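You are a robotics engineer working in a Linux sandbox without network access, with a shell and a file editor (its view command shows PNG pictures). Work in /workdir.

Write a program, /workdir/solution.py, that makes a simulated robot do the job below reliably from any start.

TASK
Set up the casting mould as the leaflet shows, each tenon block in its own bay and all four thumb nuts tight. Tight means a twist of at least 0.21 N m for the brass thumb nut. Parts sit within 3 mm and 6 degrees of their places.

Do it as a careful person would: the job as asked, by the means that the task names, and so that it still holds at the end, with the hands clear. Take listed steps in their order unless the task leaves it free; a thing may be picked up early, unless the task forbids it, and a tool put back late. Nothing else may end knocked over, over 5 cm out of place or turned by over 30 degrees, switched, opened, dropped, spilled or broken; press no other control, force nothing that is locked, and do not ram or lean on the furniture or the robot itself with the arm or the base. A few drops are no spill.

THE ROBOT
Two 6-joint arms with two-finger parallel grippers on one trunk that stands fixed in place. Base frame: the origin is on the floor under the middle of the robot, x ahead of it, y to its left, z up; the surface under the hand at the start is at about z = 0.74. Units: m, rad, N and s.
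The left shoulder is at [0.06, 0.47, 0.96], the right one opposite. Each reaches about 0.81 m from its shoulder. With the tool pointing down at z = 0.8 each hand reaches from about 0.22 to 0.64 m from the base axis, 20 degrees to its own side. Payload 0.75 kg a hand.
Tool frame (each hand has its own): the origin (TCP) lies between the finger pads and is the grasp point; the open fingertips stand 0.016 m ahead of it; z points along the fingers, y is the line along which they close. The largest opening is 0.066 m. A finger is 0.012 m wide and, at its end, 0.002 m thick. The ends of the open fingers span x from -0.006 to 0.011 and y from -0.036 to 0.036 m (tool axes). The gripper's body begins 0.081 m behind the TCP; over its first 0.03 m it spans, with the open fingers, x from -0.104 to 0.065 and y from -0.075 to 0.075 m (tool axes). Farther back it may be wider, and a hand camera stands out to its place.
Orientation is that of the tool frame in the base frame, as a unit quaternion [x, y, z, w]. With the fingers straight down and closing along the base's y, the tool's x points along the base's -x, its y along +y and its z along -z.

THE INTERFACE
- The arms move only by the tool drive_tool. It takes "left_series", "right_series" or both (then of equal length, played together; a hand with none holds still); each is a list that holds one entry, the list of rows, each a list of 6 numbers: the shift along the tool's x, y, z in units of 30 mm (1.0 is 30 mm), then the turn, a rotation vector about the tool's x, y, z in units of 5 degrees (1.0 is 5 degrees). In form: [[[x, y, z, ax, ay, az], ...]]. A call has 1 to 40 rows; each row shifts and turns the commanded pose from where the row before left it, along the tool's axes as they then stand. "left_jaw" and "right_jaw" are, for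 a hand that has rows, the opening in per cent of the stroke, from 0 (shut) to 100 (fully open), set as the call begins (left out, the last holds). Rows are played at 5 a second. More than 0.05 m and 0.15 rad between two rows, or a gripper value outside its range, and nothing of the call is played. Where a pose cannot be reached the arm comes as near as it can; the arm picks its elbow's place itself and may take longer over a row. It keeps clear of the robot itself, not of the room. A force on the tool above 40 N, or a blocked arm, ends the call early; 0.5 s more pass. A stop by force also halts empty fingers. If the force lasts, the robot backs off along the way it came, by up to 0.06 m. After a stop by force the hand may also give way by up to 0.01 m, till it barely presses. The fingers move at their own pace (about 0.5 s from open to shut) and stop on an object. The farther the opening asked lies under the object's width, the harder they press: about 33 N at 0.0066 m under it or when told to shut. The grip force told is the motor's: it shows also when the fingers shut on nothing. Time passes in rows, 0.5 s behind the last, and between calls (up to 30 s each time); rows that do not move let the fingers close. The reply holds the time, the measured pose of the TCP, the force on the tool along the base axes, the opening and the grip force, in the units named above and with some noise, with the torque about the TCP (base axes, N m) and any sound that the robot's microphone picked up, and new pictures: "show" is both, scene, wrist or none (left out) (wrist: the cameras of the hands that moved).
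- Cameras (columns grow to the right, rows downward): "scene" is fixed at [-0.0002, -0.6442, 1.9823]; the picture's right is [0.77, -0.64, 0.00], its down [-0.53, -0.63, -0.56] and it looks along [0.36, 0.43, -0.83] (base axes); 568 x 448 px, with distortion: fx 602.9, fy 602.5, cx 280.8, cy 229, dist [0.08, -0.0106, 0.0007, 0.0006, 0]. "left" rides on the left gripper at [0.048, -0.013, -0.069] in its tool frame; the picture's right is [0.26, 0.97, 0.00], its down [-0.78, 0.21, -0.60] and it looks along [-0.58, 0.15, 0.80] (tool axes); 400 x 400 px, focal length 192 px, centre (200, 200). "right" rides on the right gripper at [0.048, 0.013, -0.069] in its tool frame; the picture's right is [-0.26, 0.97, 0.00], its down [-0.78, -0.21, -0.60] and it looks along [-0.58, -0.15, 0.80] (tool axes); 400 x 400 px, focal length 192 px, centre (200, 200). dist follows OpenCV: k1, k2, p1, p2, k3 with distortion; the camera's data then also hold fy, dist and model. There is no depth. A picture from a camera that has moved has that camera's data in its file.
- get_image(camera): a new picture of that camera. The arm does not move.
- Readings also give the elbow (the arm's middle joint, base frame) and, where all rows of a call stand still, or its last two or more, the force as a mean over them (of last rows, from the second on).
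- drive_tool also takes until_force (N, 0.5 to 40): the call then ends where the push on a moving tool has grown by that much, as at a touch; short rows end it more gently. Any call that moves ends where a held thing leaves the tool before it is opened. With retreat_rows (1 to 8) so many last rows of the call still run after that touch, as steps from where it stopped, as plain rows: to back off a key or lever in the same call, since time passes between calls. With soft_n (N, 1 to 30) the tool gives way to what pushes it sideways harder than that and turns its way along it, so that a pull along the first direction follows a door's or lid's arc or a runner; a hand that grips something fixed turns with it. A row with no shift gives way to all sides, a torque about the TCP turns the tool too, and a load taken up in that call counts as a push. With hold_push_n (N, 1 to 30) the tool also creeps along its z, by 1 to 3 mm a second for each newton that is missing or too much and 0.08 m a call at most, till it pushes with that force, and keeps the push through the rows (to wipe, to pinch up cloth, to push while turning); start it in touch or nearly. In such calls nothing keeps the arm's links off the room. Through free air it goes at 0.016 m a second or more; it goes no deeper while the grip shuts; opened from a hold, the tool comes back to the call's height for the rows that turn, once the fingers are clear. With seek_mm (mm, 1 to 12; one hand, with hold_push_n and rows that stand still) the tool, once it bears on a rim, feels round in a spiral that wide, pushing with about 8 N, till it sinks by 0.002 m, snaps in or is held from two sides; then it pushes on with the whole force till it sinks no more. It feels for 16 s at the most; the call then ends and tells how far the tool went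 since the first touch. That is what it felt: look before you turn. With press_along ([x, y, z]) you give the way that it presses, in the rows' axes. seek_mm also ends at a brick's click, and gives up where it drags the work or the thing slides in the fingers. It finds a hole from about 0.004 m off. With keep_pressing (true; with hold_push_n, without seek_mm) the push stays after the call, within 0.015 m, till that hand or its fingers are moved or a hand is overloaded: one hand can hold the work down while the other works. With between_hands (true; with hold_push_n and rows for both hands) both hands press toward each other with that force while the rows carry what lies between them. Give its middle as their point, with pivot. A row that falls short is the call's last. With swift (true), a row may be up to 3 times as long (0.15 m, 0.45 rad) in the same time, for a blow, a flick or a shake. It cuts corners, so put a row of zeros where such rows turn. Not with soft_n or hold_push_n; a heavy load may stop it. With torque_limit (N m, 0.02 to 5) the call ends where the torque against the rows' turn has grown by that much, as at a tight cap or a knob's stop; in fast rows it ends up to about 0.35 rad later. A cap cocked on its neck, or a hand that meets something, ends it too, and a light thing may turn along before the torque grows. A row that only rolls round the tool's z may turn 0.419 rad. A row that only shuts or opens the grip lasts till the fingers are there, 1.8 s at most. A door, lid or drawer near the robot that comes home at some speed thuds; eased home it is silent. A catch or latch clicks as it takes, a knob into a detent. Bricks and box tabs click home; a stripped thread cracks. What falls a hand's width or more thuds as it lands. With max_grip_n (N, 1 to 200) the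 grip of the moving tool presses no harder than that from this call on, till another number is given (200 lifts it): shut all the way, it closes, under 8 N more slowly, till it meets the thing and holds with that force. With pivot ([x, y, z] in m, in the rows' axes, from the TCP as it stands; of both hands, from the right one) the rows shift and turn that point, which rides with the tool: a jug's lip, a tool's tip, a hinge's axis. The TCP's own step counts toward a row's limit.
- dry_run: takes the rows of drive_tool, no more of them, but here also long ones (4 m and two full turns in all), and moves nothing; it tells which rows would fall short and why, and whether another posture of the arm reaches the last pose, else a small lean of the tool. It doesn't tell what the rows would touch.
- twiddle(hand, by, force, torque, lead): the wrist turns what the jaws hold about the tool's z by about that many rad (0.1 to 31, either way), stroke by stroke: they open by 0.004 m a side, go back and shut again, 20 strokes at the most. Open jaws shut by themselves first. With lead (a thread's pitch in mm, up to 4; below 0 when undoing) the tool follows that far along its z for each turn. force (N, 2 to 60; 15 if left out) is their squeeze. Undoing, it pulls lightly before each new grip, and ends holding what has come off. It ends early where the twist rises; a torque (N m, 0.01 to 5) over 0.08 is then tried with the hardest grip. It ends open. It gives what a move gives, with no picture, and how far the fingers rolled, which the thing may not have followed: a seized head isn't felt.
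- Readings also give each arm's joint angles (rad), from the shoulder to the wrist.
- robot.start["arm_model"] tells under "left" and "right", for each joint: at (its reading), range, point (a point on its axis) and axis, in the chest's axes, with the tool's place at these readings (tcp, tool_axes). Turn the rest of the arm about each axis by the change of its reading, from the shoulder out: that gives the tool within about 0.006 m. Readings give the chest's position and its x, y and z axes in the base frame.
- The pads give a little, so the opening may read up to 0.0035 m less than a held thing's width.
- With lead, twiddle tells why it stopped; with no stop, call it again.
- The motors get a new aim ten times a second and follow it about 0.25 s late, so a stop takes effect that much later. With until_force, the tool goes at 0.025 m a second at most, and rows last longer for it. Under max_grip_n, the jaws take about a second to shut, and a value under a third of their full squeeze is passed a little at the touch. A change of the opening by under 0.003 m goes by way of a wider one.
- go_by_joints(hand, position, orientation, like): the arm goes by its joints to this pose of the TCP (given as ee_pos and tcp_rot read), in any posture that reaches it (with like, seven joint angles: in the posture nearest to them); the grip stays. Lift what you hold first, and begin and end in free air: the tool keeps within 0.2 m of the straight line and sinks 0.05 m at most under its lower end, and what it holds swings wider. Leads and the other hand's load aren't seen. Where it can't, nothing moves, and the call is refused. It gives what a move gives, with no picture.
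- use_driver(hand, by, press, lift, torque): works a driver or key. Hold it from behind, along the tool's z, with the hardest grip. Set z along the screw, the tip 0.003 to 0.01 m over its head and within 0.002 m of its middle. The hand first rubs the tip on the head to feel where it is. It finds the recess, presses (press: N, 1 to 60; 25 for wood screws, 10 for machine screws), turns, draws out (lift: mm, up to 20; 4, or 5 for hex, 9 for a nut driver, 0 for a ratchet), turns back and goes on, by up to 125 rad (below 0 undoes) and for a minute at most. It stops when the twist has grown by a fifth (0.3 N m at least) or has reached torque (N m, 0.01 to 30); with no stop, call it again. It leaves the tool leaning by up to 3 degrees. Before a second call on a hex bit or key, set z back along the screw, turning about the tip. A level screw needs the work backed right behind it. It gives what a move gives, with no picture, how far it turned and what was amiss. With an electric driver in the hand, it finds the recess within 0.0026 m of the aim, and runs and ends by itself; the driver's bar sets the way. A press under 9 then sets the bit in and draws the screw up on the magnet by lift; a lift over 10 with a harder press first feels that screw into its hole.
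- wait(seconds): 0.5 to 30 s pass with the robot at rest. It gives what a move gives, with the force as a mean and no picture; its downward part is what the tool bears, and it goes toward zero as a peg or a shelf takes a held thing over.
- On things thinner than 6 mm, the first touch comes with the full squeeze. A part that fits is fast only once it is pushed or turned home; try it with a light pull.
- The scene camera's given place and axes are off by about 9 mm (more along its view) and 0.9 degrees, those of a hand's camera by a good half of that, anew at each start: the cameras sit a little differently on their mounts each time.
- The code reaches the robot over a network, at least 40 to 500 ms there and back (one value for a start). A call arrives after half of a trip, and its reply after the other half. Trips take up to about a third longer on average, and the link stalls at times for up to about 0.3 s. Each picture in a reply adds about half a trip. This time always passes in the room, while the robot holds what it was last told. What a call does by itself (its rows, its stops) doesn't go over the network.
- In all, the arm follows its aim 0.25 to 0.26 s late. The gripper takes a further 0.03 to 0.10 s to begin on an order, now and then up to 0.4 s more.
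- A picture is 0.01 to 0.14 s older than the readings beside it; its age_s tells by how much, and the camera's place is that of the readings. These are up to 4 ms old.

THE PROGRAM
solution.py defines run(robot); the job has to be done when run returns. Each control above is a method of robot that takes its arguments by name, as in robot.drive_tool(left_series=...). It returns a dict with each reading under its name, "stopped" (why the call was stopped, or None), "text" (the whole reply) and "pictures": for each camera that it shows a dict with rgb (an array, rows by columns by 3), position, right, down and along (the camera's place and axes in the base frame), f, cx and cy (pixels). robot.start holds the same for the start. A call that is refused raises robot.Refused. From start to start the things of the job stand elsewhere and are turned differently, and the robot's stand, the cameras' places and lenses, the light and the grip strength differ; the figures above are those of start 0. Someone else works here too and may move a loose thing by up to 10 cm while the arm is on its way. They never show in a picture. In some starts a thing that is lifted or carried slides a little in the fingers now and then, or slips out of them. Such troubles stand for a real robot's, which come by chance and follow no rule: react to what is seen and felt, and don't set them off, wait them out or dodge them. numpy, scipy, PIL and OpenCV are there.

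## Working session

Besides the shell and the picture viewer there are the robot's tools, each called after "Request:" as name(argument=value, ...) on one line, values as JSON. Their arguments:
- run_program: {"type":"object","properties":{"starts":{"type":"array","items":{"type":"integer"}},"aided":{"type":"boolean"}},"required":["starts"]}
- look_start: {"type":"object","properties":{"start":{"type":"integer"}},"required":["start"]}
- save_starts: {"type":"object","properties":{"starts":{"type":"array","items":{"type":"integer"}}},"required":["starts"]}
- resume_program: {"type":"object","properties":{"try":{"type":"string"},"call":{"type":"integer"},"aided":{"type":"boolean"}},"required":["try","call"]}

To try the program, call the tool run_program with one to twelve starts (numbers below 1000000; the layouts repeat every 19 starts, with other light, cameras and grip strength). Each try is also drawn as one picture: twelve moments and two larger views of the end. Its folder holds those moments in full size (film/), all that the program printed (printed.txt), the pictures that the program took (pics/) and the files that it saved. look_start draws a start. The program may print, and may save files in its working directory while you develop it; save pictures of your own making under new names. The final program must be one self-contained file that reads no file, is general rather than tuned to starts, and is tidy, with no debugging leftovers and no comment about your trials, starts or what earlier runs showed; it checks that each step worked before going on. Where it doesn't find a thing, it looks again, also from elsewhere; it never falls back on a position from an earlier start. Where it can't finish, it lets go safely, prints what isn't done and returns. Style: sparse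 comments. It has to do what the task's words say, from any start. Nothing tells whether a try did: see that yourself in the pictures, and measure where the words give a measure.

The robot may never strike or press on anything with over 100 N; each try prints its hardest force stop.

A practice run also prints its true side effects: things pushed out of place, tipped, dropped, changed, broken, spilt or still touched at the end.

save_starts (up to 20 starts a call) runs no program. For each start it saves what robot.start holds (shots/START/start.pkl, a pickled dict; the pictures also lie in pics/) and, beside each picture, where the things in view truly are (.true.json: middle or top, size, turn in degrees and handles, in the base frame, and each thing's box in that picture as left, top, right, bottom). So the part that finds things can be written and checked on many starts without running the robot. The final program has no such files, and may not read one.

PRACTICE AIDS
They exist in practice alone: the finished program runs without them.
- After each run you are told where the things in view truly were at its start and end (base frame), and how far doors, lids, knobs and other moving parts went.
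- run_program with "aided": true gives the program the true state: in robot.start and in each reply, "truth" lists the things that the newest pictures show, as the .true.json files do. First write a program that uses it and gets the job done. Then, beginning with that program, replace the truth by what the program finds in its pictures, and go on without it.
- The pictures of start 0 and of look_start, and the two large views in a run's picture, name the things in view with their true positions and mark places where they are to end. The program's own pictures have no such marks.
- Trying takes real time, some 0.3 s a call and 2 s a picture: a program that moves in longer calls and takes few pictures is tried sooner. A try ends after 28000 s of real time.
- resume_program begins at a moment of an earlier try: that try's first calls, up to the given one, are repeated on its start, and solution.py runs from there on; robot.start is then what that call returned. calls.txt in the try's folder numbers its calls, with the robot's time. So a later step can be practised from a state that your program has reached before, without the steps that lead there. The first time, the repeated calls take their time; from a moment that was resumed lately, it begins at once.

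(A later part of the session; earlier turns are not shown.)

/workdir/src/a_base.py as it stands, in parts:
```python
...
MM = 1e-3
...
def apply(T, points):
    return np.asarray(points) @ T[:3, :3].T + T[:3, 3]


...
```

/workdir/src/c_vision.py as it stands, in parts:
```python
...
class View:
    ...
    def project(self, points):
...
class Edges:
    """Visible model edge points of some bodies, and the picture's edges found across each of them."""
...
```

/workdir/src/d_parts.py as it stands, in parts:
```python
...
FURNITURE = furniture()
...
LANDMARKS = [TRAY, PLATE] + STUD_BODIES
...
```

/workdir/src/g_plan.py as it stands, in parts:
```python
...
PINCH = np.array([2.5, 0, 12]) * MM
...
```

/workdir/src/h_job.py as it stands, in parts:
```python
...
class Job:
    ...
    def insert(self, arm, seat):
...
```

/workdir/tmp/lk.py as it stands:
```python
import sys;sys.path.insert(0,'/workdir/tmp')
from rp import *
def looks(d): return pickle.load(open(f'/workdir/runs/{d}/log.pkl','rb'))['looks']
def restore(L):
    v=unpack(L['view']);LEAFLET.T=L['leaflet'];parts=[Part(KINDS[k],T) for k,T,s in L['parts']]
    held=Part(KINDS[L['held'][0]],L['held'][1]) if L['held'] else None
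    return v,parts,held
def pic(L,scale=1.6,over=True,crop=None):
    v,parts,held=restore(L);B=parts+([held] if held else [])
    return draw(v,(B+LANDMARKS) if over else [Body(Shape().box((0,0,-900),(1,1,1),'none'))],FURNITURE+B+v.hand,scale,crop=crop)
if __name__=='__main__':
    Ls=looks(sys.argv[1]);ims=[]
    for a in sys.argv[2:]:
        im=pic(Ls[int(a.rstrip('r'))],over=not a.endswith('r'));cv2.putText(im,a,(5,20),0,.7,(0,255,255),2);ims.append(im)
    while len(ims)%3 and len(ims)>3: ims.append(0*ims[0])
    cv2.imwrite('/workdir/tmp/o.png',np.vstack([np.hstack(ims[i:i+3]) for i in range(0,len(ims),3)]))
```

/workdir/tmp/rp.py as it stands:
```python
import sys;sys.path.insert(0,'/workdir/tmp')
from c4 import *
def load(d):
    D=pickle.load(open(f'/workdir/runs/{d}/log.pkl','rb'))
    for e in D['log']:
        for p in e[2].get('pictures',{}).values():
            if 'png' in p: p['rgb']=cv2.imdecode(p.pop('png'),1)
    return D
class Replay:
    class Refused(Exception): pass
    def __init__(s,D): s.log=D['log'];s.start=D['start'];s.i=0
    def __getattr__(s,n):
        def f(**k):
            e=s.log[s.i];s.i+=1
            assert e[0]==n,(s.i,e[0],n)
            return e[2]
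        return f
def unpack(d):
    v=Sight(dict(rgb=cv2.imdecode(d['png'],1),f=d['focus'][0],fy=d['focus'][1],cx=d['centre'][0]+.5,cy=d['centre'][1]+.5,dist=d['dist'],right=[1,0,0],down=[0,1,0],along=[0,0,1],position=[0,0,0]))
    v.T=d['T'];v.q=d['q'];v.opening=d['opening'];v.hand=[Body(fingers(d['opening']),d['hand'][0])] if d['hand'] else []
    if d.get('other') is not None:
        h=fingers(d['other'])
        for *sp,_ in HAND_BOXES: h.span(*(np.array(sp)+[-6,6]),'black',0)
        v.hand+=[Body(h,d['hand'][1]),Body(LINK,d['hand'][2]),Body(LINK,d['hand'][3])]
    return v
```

Request:
run_program(starts=[3,1,10,4,8])

```text
start 3: the program ran to its end; ended at 1237 s after 698 calls; force stops 0; side effects: none; picture: runs/017_start3/film.png
truly, at the start (base frame, m): red tenon block middle [0.497, -0.4, 0.756], turned 165.0 degrees; green tenon block middle [0.31, -0.202, 0.756], turned -18.0 degrees; blue tenon block middle [0.349, -0.338, 0.762], turned 165.0 degrees; yellow end wall middle [0.581, 0.277, 0.775], turned -90.0 degrees; yellow end wall middle [0.628, 0.277, 0.775], turned -90.0 degrees; white bay wall middle [0.397, 0.277, 0.773], turned -90.0 degrees; white bay wall middle [0.442, 0.277, 0.773], turned -90.0 degrees; white bay wall middle [0.487, 0.277, 0.773], turned -90.0 degrees; white bay wall middle [0.532, 0.277, 0.773], turned -90.0 degrees; aluminium clamp bar middle [0.51, -0.127, 0.768], turned -90.0 degrees; aluminium clamp bar middle [0.51, -0.183, 0.768], turned -90.0 degrees; thick red washer middle [0.363, -0.153, 0.751], turned 21.0 degrees; thick red washer middle [0.412, -0.356, 0.756], turned -108.0 degrees; thick red washer middle [0.49, -0.325, 0.756], turned -70.0 degrees; thick red washer middle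 [0.337, -0.277, 0.744], turned -117.0 degrees; brass thumb nut middle [0.338, -0.055, 0.748], turned 172.0 degrees
truly, at the end (base frame, m): red tenon block middle [0.497, -0.4, 0.756], turned 165.0 degrees; green tenon block middle [0.31, -0.202, 0.756], turned -18.0 degrees; blue tenon block middle [0.27, -0.103, 0.756], turned 151.0 degrees; aluminium clamp bar middle [0.51, -0.127, 0.768], turned -90.0 degrees; aluminium clamp bar middle [0.51, -0.183, 0.768], turned -90.0 degrees; thick red washer middle [0.361, -0.152, 0.75], turned 19.0 degrees; thick red washer middle [0.412, -0.356, 0.756], turned -108.0 degrees; thick red washer middle [0.49, -0.325, 0.756], turned -70.0 degrees; thick red washer middle [0.337, -0.277, 0.744], turned -117.0 degrees; brass thumb nut middle [0.338, -0.055, 0.748], turned 172.0 degrees; brass thumb nut middle [0.59, -0.386, 0.748], turned 9.0 degrees; black mould base middle [0.494, 0.024, 0.802], turned -89.0 degrees; mould parts board middle [0.515, 0.022, 0.757], turned -90.0 degrees
seated 0 troubles 6 cpu 61

start 1: the program ran to its end; ended at 467 s after 204 calls; force stops 0; side effects: none; picture: runs/017_start1/film.png
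truly, at the start (base frame, m): red tenon block middle [0.307, -0.15, 0.756], turned -5.0 degrees; green tenon block middle [0.391, -0.24, 0.768], turned 58.0 degrees; blue tenon block middle [0.521, -0.268, 0.768], turned -22.0 degrees; yellow end wall middle [0.581, 0.277, 0.775], turned -90.0 degrees; yellow end wall middle [0.628, 0.277, 0.775], turned -90.0 degrees; white bay wall middle [0.397, 0.277, 0.773], turned -90.0 degrees; white bay wall middle [0.442, 0.277, 0.773], turned -90.0 degrees; white bay wall middle [0.487, 0.277, 0.773], turned -90.0 degrees; white bay wall middle [0.532, 0.277, 0.773], turned -90.0 degrees; aluminium clamp bar middle [0.51, -0.127, 0.768], turned -90.0 degrees; aluminium clamp bar middle [0.51, -0.183, 0.768], turned -90.0 degrees; thick red washer middle [0.409, -0.327, 0.756], turned -58.0 degrees; thick red washer middle [0.497, -0.409, 0.744], turned 18.0 degrees; thick red washer middle [0.466, -0.333, 0.756], turned 65.0 degrees; thick red washer middle [0.425, -0.438, 0.744], turned -112.0 degrees; brass thumb nut middle [0.343, -0.377, 0.748], turned -104.0 degrees
truly, at the end (base frame, m): red tenon block middle [0.307, -0.15, 0.756], turned -5.0 degrees; green tenon block middle [0.391, -0.24, 0.768], turned 58.0 degrees; blue tenon block middle [0.532, 0.07, 0.788], turned 88.0 degrees; yellow end wall middle [0.581, 0.277, 0.775], turned -90.0 degrees; yellow end wall middle [0.628, 0.277, 0.775], turned -90.0 degrees; white bay wall middle [0.397, 0.277, 0.773], turned -90.0 degrees; white bay wall middle [0.442, 0.277, 0.773], turned -90.0 degrees; white bay wall middle [0.487, 0.277, 0.773], turned -90.0 degrees; white bay wall middle [0.532, 0.277, 0.773], turned -90.0 degrees; aluminium clamp bar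 middle [0.51, -0.127, 0.768], turned -90.0 degrees; aluminium clamp bar middle [0.51, -0.183, 0.768], turned -90.0 degrees; thick red washer middle [0.409, -0.327, 0.756], turned -58.0 degrees; thick red washer middle [0.497, -0.409, 0.744], turned 18.0 degrees; thick red washer middle [0.466, -0.333, 0.756], turned 65.0 degrees; thick red washer middle [0.425, -0.438, 0.744], turned -112.0 degrees; brass thumb nut middle [0.343, -0.377, 0.748], turned -104.0 degrees
seated 0 troubles 6 cpu 105

start 10: the program ran to its end; ended at 584 s after 314 calls; force stops 0; side effects: tenon blue is still touched; picture: runs/017_start10/film.png
truly, at the start (base frame, m): red tenon block middle [0.719, -0.271, 0.756], turned -163.0 degrees; green tenon block middle [0.378, -0.359, 0.756], turned 37.0 degrees; blue tenon block middle [0.319, -0.12, 0.756], turned 165.0 degrees; yellow end wall middle [0.581, 0.327, 0.775], turned -90.0 degrees; yellow end wall middle [0.628, 0.327, 0.775], turned -90.0 degrees; white bay wall middle [0.397, 0.327, 0.773], turned -90.0 degrees; white bay wall middle [0.442, 0.327, 0.773], turned -90.0 degrees; white bay wall middle [0.487, 0.327, 0.773], turned -90.0 degrees; white bay wall middle [0.532, 0.327, 0.773], turned -90.0 degrees; aluminium clamp bar middle [0.51, -0.077, 0.768], turned -90.0 degrees; aluminium clamp bar middle [0.51, -0.133, 0.768], turned -90.0 degrees; thick red washer middle [0.608, -0.4, 0.744], turned -130.0 degrees; thick red washer middle [0.578, -0.211, 0.756], turned 169.0 degrees; thick red washer middle [0.298, -0.27, 0.744], turned 107.0 degrees; thick red washer middle [0.251, -0.007, 0.744], turned 161.0 degrees; brass thumb nut middle [0.588, -0.323, 0.755], turned -179.0 degrees
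truly, at the end (base frame, m): red tenon block middle [0.719, -0.271, 0.756], turned -163.0 degrees; green tenon block middle [0.378, -0.359, 0.756], turned 37.0 degrees; blue tenon block middle [0.536, 0.118, 0.813], turned -90.0 degrees; yellow end wall middle [0.581, 0.327, 0.775], turned -90.0 degrees; yellow end wall middle [0.628, 0.327, 0.775], turned -90.0 degrees; white bay wall middle [0.397, 0.327, 0.773], turned -90.0 degrees; white bay wall middle [0.442, 0.327, 0.773], turned -90.0 degrees; white bay wall middle [0.487, 0.327, 0.773], turned -90.0 degrees; white bay wall middle [0.532, 0.327, 0.773], turned -90.0 degrees; aluminium clamp bar middle [0.51, -0.077, 0.768], turned -90.0 degrees; aluminium clamp bar middle [0.51, -0.133, 0.768], turned -90.0 degrees; thick red washer middle [0.608, -0.4, 0.744], turned -130.0 degrees; thick red washer middle [0.578, -0.211, 0.756], turned 169.0 degrees; thick red washer middle [0.298, -0.27, 0.744], turned 107.0 degrees; thick red washer middle [0.251, -0.007, 0.744], turned 161.0 degrees; brass thumb nut middle [0.588, -0.323, 0.755], turned -179.0 degrees
seated 0 troubles 13 cpu 36

start 4: the program ran to its end; ended at 777 s after 438 calls; force stops 0; side effects: none; picture: runs/017_start4/film.png
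truly, at the start (base frame, m): red tenon block middle [0.35, -0.262, 0.756], turned 158.0 degrees; green tenon block middle [0.425, -0.238, 0.768], turned -82.0 degrees; blue tenon block middle [0.561, -0.252, 0.768], turned -113.0 degrees; yellow end wall middle [0.631, 0.277, 0.775], turned -90.0 degrees; yellow end wall middle [0.678, 0.277, 0.775], turned -90.0 degrees; white bay wall middle [0.447, 0.277, 0.773], turned -90.0 degrees; white bay wall middle [0.492, 0.277, 0.773], turned -90.0 degrees; white bay wall middle [0.537, 0.277, 0.773], turned -90.0 degrees; white bay wall middle [0.582, 0.277, 0.773], turned -90.0 degrees; aluminium clamp bar middle [0.56, -0.127, 0.768], turned -90.0 degrees; aluminium clamp bar middle [0.665, -0.415, 0.746], turned -85.0 degrees; thick red washer middle [0.411, -0.355, 0.75], turned -130.0 degrees; thick red washer middle [0.326, -0.162, 0.744], turned 98.0 degrees; thick red washer middle [0.534, -0.173, 0.756], turned -130.0 degrees; thick red washer middle [0.337, 0.018, 0.744], turned 109.0 degrees; brass thumb nut middle [0.734, -0.262, 0.748], turned -41.0 degrees
truly, at the end (base frame, m): red tenon block middle [0.35, -0.262, 0.756], turned 158.0 degrees; green tenon block middle [0.425, -0.238, 0.768], turned -82.0 degrees; blue tenon block middle [0.36, -0.097, 0.756], turned -120.0 degrees; yellow end wall middle [0.631, 0.277, 0.775], turned -90.0 degrees; yellow end wall middle [0.678, 0.277, 0.775], turned -90.0 degrees; white bay wall middle [0.447, 0.277, 0.773], turned -90.0 degrees; white bay wall middle [0.582, 0.277, 0.773], turned -90.0 degrees; aluminium clamp bar middle [0.56, -0.127, 0.768], turned -90.0 degrees; aluminium clamp bar middle [0.665, -0.415, 0.746], turned -85.0 degrees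; thick red washer middle [0.41, -0.355, 0.75], turned -129.0 degrees; thick red washer middle [0.326, -0.162, 0.744], turned 98.0 degrees; thick red washer middle [0.534, -0.173, 0.756], turned -130.0 degrees; thick red washer middle [0.337, 0.018, 0.744], turned 109.0 degrees; brass thumb nut middle [0.734, -0.262, 0.748], turned -41.0 degrees; brass thumb nut middle [0.621, -0.314, 0.76], turned -91.0 degrees; brass thumb nut middle [0.366, 0.077, 0.748], turned 49.0 degrees
seated 0 troubles 7 cpu 42

start 8: the program ran to its end; ended at 351 s after 190 calls; force stops 0; side effects: none; picture: runs/017_start8/film.png
truly, at the start (base frame, m): red tenon block middle [0.695, -0.321, 0.756], turned 145.0 degrees; green tenon block middle [0.581, -0.399, 0.756], turned -26.0 degrees; blue tenon block middle [0.336, -0.163, 0.756], turned 73.0 degrees; yellow end wall middle [0.581, 0.277, 0.775], turned -90.0 degrees; yellow end wall middle [0.628, 0.277, 0.775], turned -90.0 degrees; white bay wall middle [0.397, 0.277, 0.773], turned -90.0 degrees; white bay wall middle [0.442, 0.277, 0.773], turned -90.0 degrees; white bay wall middle [0.487, 0.277, 0.773], turned -90.0 degrees; white bay wall middle [0.532, 0.277, 0.773], turned -90.0 degrees; aluminium clamp bar middle [0.365, -0.242, 0.758], turned -91.0 degrees; aluminium clamp bar middle [0.51, -0.183, 0.768], turned -90.0 degrees; thick red washer middle [0.633, -0.442, 0.744], turned -23.0 degrees; thick red washer middle [0.463, -0.351, 0.756], turned 115.0 degrees; thick red washer middle [0.355, -0.304, 0.744], turned -109.0 degrees; thick red washer middle [0.331, -0.403, 0.744], turned -161.0 degrees; brass thumb nut middle [0.524, -0.395, 0.748], turned 117.0 degrees
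truly, at the end (base frame, m): red tenon block middle [0.695, -0.321, 0.756], turned 145.0 degrees; green tenon block middle [0.581, -0.399, 0.756], turned -26.0 degrees; blue tenon block middle [0.31, 0.218, 0.756], turned 58.0 degrees; yellow end wall middle [0.581, 0.277, 0.775], turned -90.0 degrees; yellow end wall middle [0.628, 0.277, 0.775], turned -90.0 degrees; white bay wall middle [0.397, 0.277, 0.773], turned -90.0 degrees; white bay wall middle [0.442, 0.277, 0.773], turned -90.0 degrees; white bay wall middle [0.487, 0.277, 0.773], turned -90.0 degrees; white bay wall middle [0.532, 0.277, 0.773], turned -90.0 degrees; aluminium clamp bar middle [0.365, -0.242, 0.758], turned -91.0 degrees; aluminium clamp bar middle [0.51, -0.183, 0.768], turned -90.0 degrees; thick red washer middle [0.633, -0.442, 0.744], turned -23.0 degrees; thick red washer middle [0.463, -0.351, 0.756], turned 115.0 degrees; thick red washer middle [0.355, -0.304, 0.744], turned -109.0 degrees; thick red washer middle [0.331, -0.403, 0.744], turned -161.0 degrees; brass thumb nut middle [0.59, -0.234, 0.76], turned -5.0 degrees
seated 0 troubles 7 cpu 41
```

```bash
cd /workdir && for s in 3 10; do echo "== $s"; grep -v '^ *File\|^    ' runs/017_start$s/trace.txt | cut -c1-200 | sed -n '3,62p' | sed 's/tenon block//'; done
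```

```text
== 3
29 t41 plan blue  [-146.0, -360.0, 11.0] tilt18 right c2.5 lean25 [-0.0, -0.0, -0.0] stop
31 t55  look#0 cam [0.54] drift [0.2]
31 t55  confirm True fit0.60 [1.7, -1.0, -3.0][-4.4, 1.4, -1.5]
34 t61  land [2.1, 1.7, 0.3]
38 t67  look#1 cam [0.5] drift [0.2] held0.58 [-0.1, -0.2, -0.1][-0.4, 0.1, -0.2] at [-144.7, -360.6, 51.6] w43.9
38 t67  taken [0.7, -0.2, -0.4][-0.4, 0.2, -0.2]
38 t67 put down
40 t70  look#2 cam [0.51] drift [0.0] held0.69 [0.1, -0.1, 0.1][-0.6, 0.0, -0.2] at [-226.4, -117.2, 27.1] w43.9
42 t74  land [2.6, 1.0]
46 t80 SNAP blue  at (46, 47) mm on the plate
46 t80 plan blue  [-225.0, -121.0, 4.0] tilt0 left c0.3 lean20 [-0.0, -0.0, 0.0] direct
49 t89  look#3 cam [0.48] drift [0.3]
49 t89  confirm True fit0.45 [-1.6, 1.7, 0.3][-0.1, 0.0, 0.7]
52 t95  land [2.5, 2.1, 0.6]
56 t100  look#4 cam [0.49] drift [0.3] held0.44 [-3.2, 0.1, -1.8][0.3, 1.4, -0.3] at [-226.5, -119.2, 50.0] w43.8
56 t100  taken [-2.0, 0.1, -2.4][0.3, 1.7, -0.3]
56 t100 insert blue  at (46, 47) mm on the plate
58 t105  look#5 cam [0.76] drift [0.1] held0.28 [0.5, -0.0, 0.5][-0.1, -0.3, -0.2] at [47.9, 48.8, 58.8] w43.8
58 t105   sunk [-20.9, -20.6, -20.9, -20.7]
59 t107  land [2.6]
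60 t109  land [0.6]
61 t111   peck [-0.4, 0.9, -0.2][-0.5, -0.5, -0.2]
62 t113   peck [-0.0, 0.7, -0.5][-0.3, -0.2, -0.1]
63 t115   peck [0.0, 0.4, -0.6][-0.4, -0.3, -0.2]
64 t118   peck [0.2, -0.3, -0.6][-0.3, -0.4, -0.0]
65 t118  look#6 cam [0.67] drift [0.3] held0.36 [0.3, -0.0, 0.3][-0.1, -0.1, -0.1] at [45.9, 47.2, 37.1] w43.8
65 t118   sunk [0.7, 0.9, 0.9, 1.1]
66 t120   peck [0.4, 0.7, -2.7][-0.2, -0.4, 0.2]
67 t120  look#7 cam [0.67] drift [0.3] held0.37 [0.1, -0.0, 0.1][-0.0, -0.0, -0.1] at [46.2, 47.9, 35.1] w44.0
67 t120   sunk [2.7, 2.9, 2.8, 3.1]
67 t120   in [2.7, 2.9, 2.8, 3.1]
71 t124  look#8 cam [0.65] drift [0.2]
71 t124  NOT SEATED blue  at (46, 47) mm on the plate [-7.0, 2.2, 4.2][0.0, -0.1, -0.0] fit0.18
71 t124 SNAP blue  at (46, 47) mm on the plate
71 t124 plan blue  [39.0, 49.0, 38.0] tilt0 left c0.2 lean20 [0.0, -0.0, -0.0] direct
73 t126  look#9 cam [0.7] drift [0.2]
73 t126  confirm True fit0.25 [2.1, -0.0, -0.4][0.4, -89.7, 0.5]
73 t126 plan blue  [41.0, 49.0, 38.0] tilt90 left c3.2 lean50 [0.0, 0.0, 0.0] stop
75 t132  look#10 cam [0.65] drift [0.2]
75 t132  confirm True fit0.32 [-12.9, -5.6, 0.0][69.3, -69.0, 68.1]
75 t132 plan blue  [28.0, 44.0, 38.0] tilt0 left c0.3 lean20 [-0.0, 0.0, 0.0] direct
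77 t138  look#11 cam [0.6] drift [0.5]
77 t138  confirm True fit0.34 [15.1, 9.9, 0.1][0.3, -0.1, 89.7]
77 t138 plan blue  [43.0, 53.0, 38.0] tilt0 left c0.2 lean20 [0.0, 0.0, 0.0] direct
79 t142  look#12 cam [0.67] drift [0.2]
79 t142  confirm True fit0.21 [-1.8, -3.9, -0.1][0.1, 0.1, 1.6]
80 t144  land [1.1]
84 t150  look#13 cam [0.75] drift [1.2] held0.47 [-7.1, 0.1, 4.3][0.7, 15.8, -0.1] at [49.3, 46.6, 80.8] w44.3
84 t150  taken [-9.8, 0.1, 2.3][0.7, 15.7, -0.1]
84 t150 insert blue  at (46, 47) mm on the plate
86 t151  look#14 cam [0.73] drift [1.1] held0.44 [0.1, 0.1, 0.2][0.2, 0.1, -0.1] at [44.2, 47.6, 53.5] w44.3
86 t151   sunk [-15.3, -15.7, -15.3, -15.7]
87 t153  land [2.0]
88 t155  land [0.5]
89 t158   peck [0.5, -0.6, 1.2][-0.3, -0.7, -0.6]
90 t160   peck [-0.8, -1.0, 1.3][-0.4, -0.5, -0.5]
91 t162   peck [-0.6, -0.5, 0.9][-0.0, -0.3, -0.1]
92 t164   peck [-0.7, 0.2, 1.2][-0.3, -0.5, 0.1]
93 t164  look#15 cam [0.65] drift [1.0] held0.44 [0.0, 0.0, -0.0][0.1, -0.0, -0.1] at [45.0, 47.8, 39.5] w44.3
93 t164   sunk [-1.8, -1.4, -1.5, -1.1]
== 10
29 t44 plan blue  [-176.0, -192.0, 4.0] tilt0 left c0.5 lean30 [-0.0, -0.0, 0.0] direct
31 t57  look#0 cam [0.51] drift [0.4]
31 t57  confirm True fit0.46 [0.2, -0.2, -0.0][-0.1, 0.1, -0.6]
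35 t65  land [2.3, 3.2, 2.2, 2.6]
40 t71  look#1 cam [0.52] drift [0.5] held0.40 [0.8, -0.1, 0.6][-0.1, -0.3, -0.3] at [-177.6, -192.9, 46.7] w43.6
40 t71  taken [-0.6, -0.1, -1.0][-0.1, -0.2, -0.3]
40 t71 insert blue  at (46, 47) mm on the plate
42 t76  look#2 cam [0.69] drift [0.3] held0.43 [-5.7, 0.0, 1.3][-0.1, 4.8, -0.0] at [51.3, 48.7, 58.0] w43.6
42 t76   sunk [-18.7, -21.5, -18.7, -21.5]
43 t78  land [2.3]
44 t80  land [1.0]
45 t83   peck [-0.9, -0.4, -1.1][-0.0, -0.4, -0.3]
46 t85   peck [-0.9, -1.5, -1.2][-0.0, -0.3, -0.1]
47 t87   peck [-0.2, 0.2, -1.5][0.3, -0.4, -0.4]
48 t90   peck [-0.4, -0.9, -1.5][0.1, -0.5, -0.4]
49 t90  look#3 cam [0.72] drift [0.2] held0.19 [-0.1, 0.0, -0.1][-0.0, -0.1, -0.1] at [45.4, 45.8, 37.7] w43.6
49 t90   sunk [0.2, 0.6, 0.0, 0.4]
50 t92   peck [-0.9, 0.7, -1.4][-0.2, -0.3, 0.3]
51 t95   peck [-0.6, -0.6, -1.2][-0.2, 0.0, 0.3]
52 t97   peck [-0.1, -0.6, -1.6][-0.0, -0.1, -0.2]
53 t100   peck [-0.8, -0.2, -1.4][-0.3, -0.2, 0.1]
54 t100  look#4 cam [0.73] drift [0.1] held0.20 [-0.0, 0.0, -0.1][0.0, -0.0, -0.0] at [45.1, 47.0, 37.9] w43.6
54 t100   sunk [-0.1, 0.0, 0.2, 0.3]
55 t102   peck [-0.8, -0.0, -1.5][-0.1, -0.0, -0.1]
56 t105   peck [-0.7, -0.9, -1.5][-0.2, 0.0, -0.1]
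57 t107   peck [1.1, 0.1, -1.5][0.2, -0.3, -0.2]
58 t109   peck [-1.0, -0.2, -1.6][0.0, -0.2, 0.3]
59 t109  look#5 cam [0.71] drift [0.2] held0.21 [-0.0, 0.0, -0.1][-0.0, -0.0, -0.0] at [44.8, 46.5, 37.9] w43.6
59 t109   sunk [0.1, 0.2, 0.1, 0.2]
60 t112   peck [-0.5, -1.2, -1.2][0.0, -0.2, -0.2]
61 t114   peck [0.7, 0.7, -1.7][0.2, -0.1, -0.1]
62 t117   peck [-0.1, -0.7, -1.3][-0.1, -0.0, -0.0]
63 t119   peck [1.0, 1.4, -1.3][-0.2, -0.3, -0.1]
64 t119  look#6 cam [0.68] drift [0.1] held0.21 [0.0, 0.0, -0.0][0.0, 0.0, -0.0] at [46.6, 48.1, 37.9] w43.6
64 t119   sunk [-0.0, 0.1, 0.1, 0.3]
65 t122   peck [-1.0, -0.3, -1.1][-0.1, 0.0, 0.3]
66 t124   peck [0.1, -0.2, -1.5][-0.0, 0.0, -0.2]
67 t126   peck [-0.4, 0.7, -1.7][0.1, 0.0, -0.1]
68 t129   peck [0.7, 0.4, -1.2][0.0, 0.1, 0.2]
69 t129  look#7 cam [0.71] drift [0.1] held0.21 [0.0, 0.0, -0.0][0.0, 0.0, -0.0] at [46.2, 47.4, 37.8] w43.6
69 t129   sunk [0.2, 0.2, 0.2, 0.1]
70 t131   peck [0.4, -1.6, -1.2][-0.1, -0.1, 0.1]
71 t134   peck [-1.5, -1.2, -1.2][-0.2, -0.0, 0.1]
72 t136   peck [-0.8, -1.2, -1.4][-0.1, 0.1, -0.0]
73 t138   peck [0.0, 0.5, -1.2][-0.3, -0.1, -0.2]
74 t138  look#8 cam [0.73] drift [0.1] held0.20 [0.0, 0.0, -0.0][0.0, 0.0, -0.0] at [45.6, 47.2, 37.9] w43.6
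74 t138   sunk [0.0, 0.0, 0.2, 0.2]
75 t141   peck [0.1, 1.6, -1.4][0.2, 0.1, 0.3]
76 t143   peck [-0.3, 0.8, -1.3][-0.0, 0.0, 0.1]
77 t146   peck [-1.2, -2.0, -0.1][-0.1, 0.2, -0.4]
78 t148   peck [-1.1, -0.3, -1.7][0.2, 0.2, -0.0]
79 t148  look#9 cam [0.72] drift [0.1] held0.21 [0.0, 0.0, -0.0][-0.0, 0.0, -0.0] at [44.7, 46.4, 37.7] w43.6
79 t148   sunk [0.4, 0.3, 0.3, 0.2]
80 t151   peck [-1.2, 0.0, -0.7][-0.2, -0.0, -0.0]
81 t153   peck [1.3, 0.0, -0.6][-0.2, 0.2, -0.0]
82 t155   peck [0.8, 0.4, -1.1][-0.1, 0.3, 0.3]
83 t158   peck [-0.7, -0.7, -1.6][0.2, 0.2, -0.2]
84 t158  look#10 cam [0.72] drift [0.1] held0.20 [0.0, 0.0, -0.0][-0.0, 0.0, -0.1] at [45.2, 46.1, 37.6] w43.6
84 t158   sunk [0.5, 0.5, 0.4, 0.3]
85 t160   peck [-1.8, -0.3, -1.5][0.2, 0.2, 0.2]
```

```bash
cd /workdir && export OPENBLAS_NUM_THREADS=1 && cat > tmp/lc.py <<'EOF'
import sys;sys.path.insert(0,'/workdir/tmp')
from lk import *
def crop(L,over,size=170,px=400,at=None):
    v,parts,held=restore(L);B=parts+([held] if held else [])
    c=v.project(held.T[:3,3] if held else apply(L['tool'],PINCH) if at is None else at);sc=px/size
    M=np.array([[sc,0,px/2-sc*c[0]],[0,sc,px/2-sc*c[1]]]);im=cv2.warpAffine((255*(v.rgb[:,:,::-1]/255)**.7).astype(np.uint8),M,(px,px),flags=cv2.INTER_CUBIC)
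    if over:
        e=Edges(v,B+LANDMARKS,FURNITURE+B+v.hand,3)
        for q,i in zip(e.pixel@M[:,:2].T+M[:,2],e.index): cv2.circle(im,tuple(np.round(q*8).astype(int)),9,(0,255,255) if held and i==len(B)-1 else (255,255,0),-1,cv2.LINE_AA,3)
    return im
if __name__=='__main__':
    ims=[];size=170;at=None
    for a in sys.argv[1:]:
        if 'start' in a: Ls=looks(a);d=a;continue
        if a[0]=='s': size=int(a[1:]);continue
        if a[0]=='@': at=np.array(eval(a[1:]))*MM if a[1:] else None;continue
        im=crop(Ls[int(a.rstrip('r'))],not a.endswith('r'),size,at=at);cv2.putText(im,d[9:]+':'+a,(5,20),0,.6,(0,0,255),2);ims.append(im)
    while len(ims)%4 and len(ims)>4: ims.append(0*ims[0])
    cv2.imwrite('/workdir/tmp/o.png',np.vstack([np.hstack(ims[i:i+4]) for i in range(0,len(ims),4)]))
EOF
python3 tmp/lc.py 017_start3 3 4 5 7 @46,47,34 8 8r @ 017_start10 1 2 2r 3
```

```text
(no output)
```

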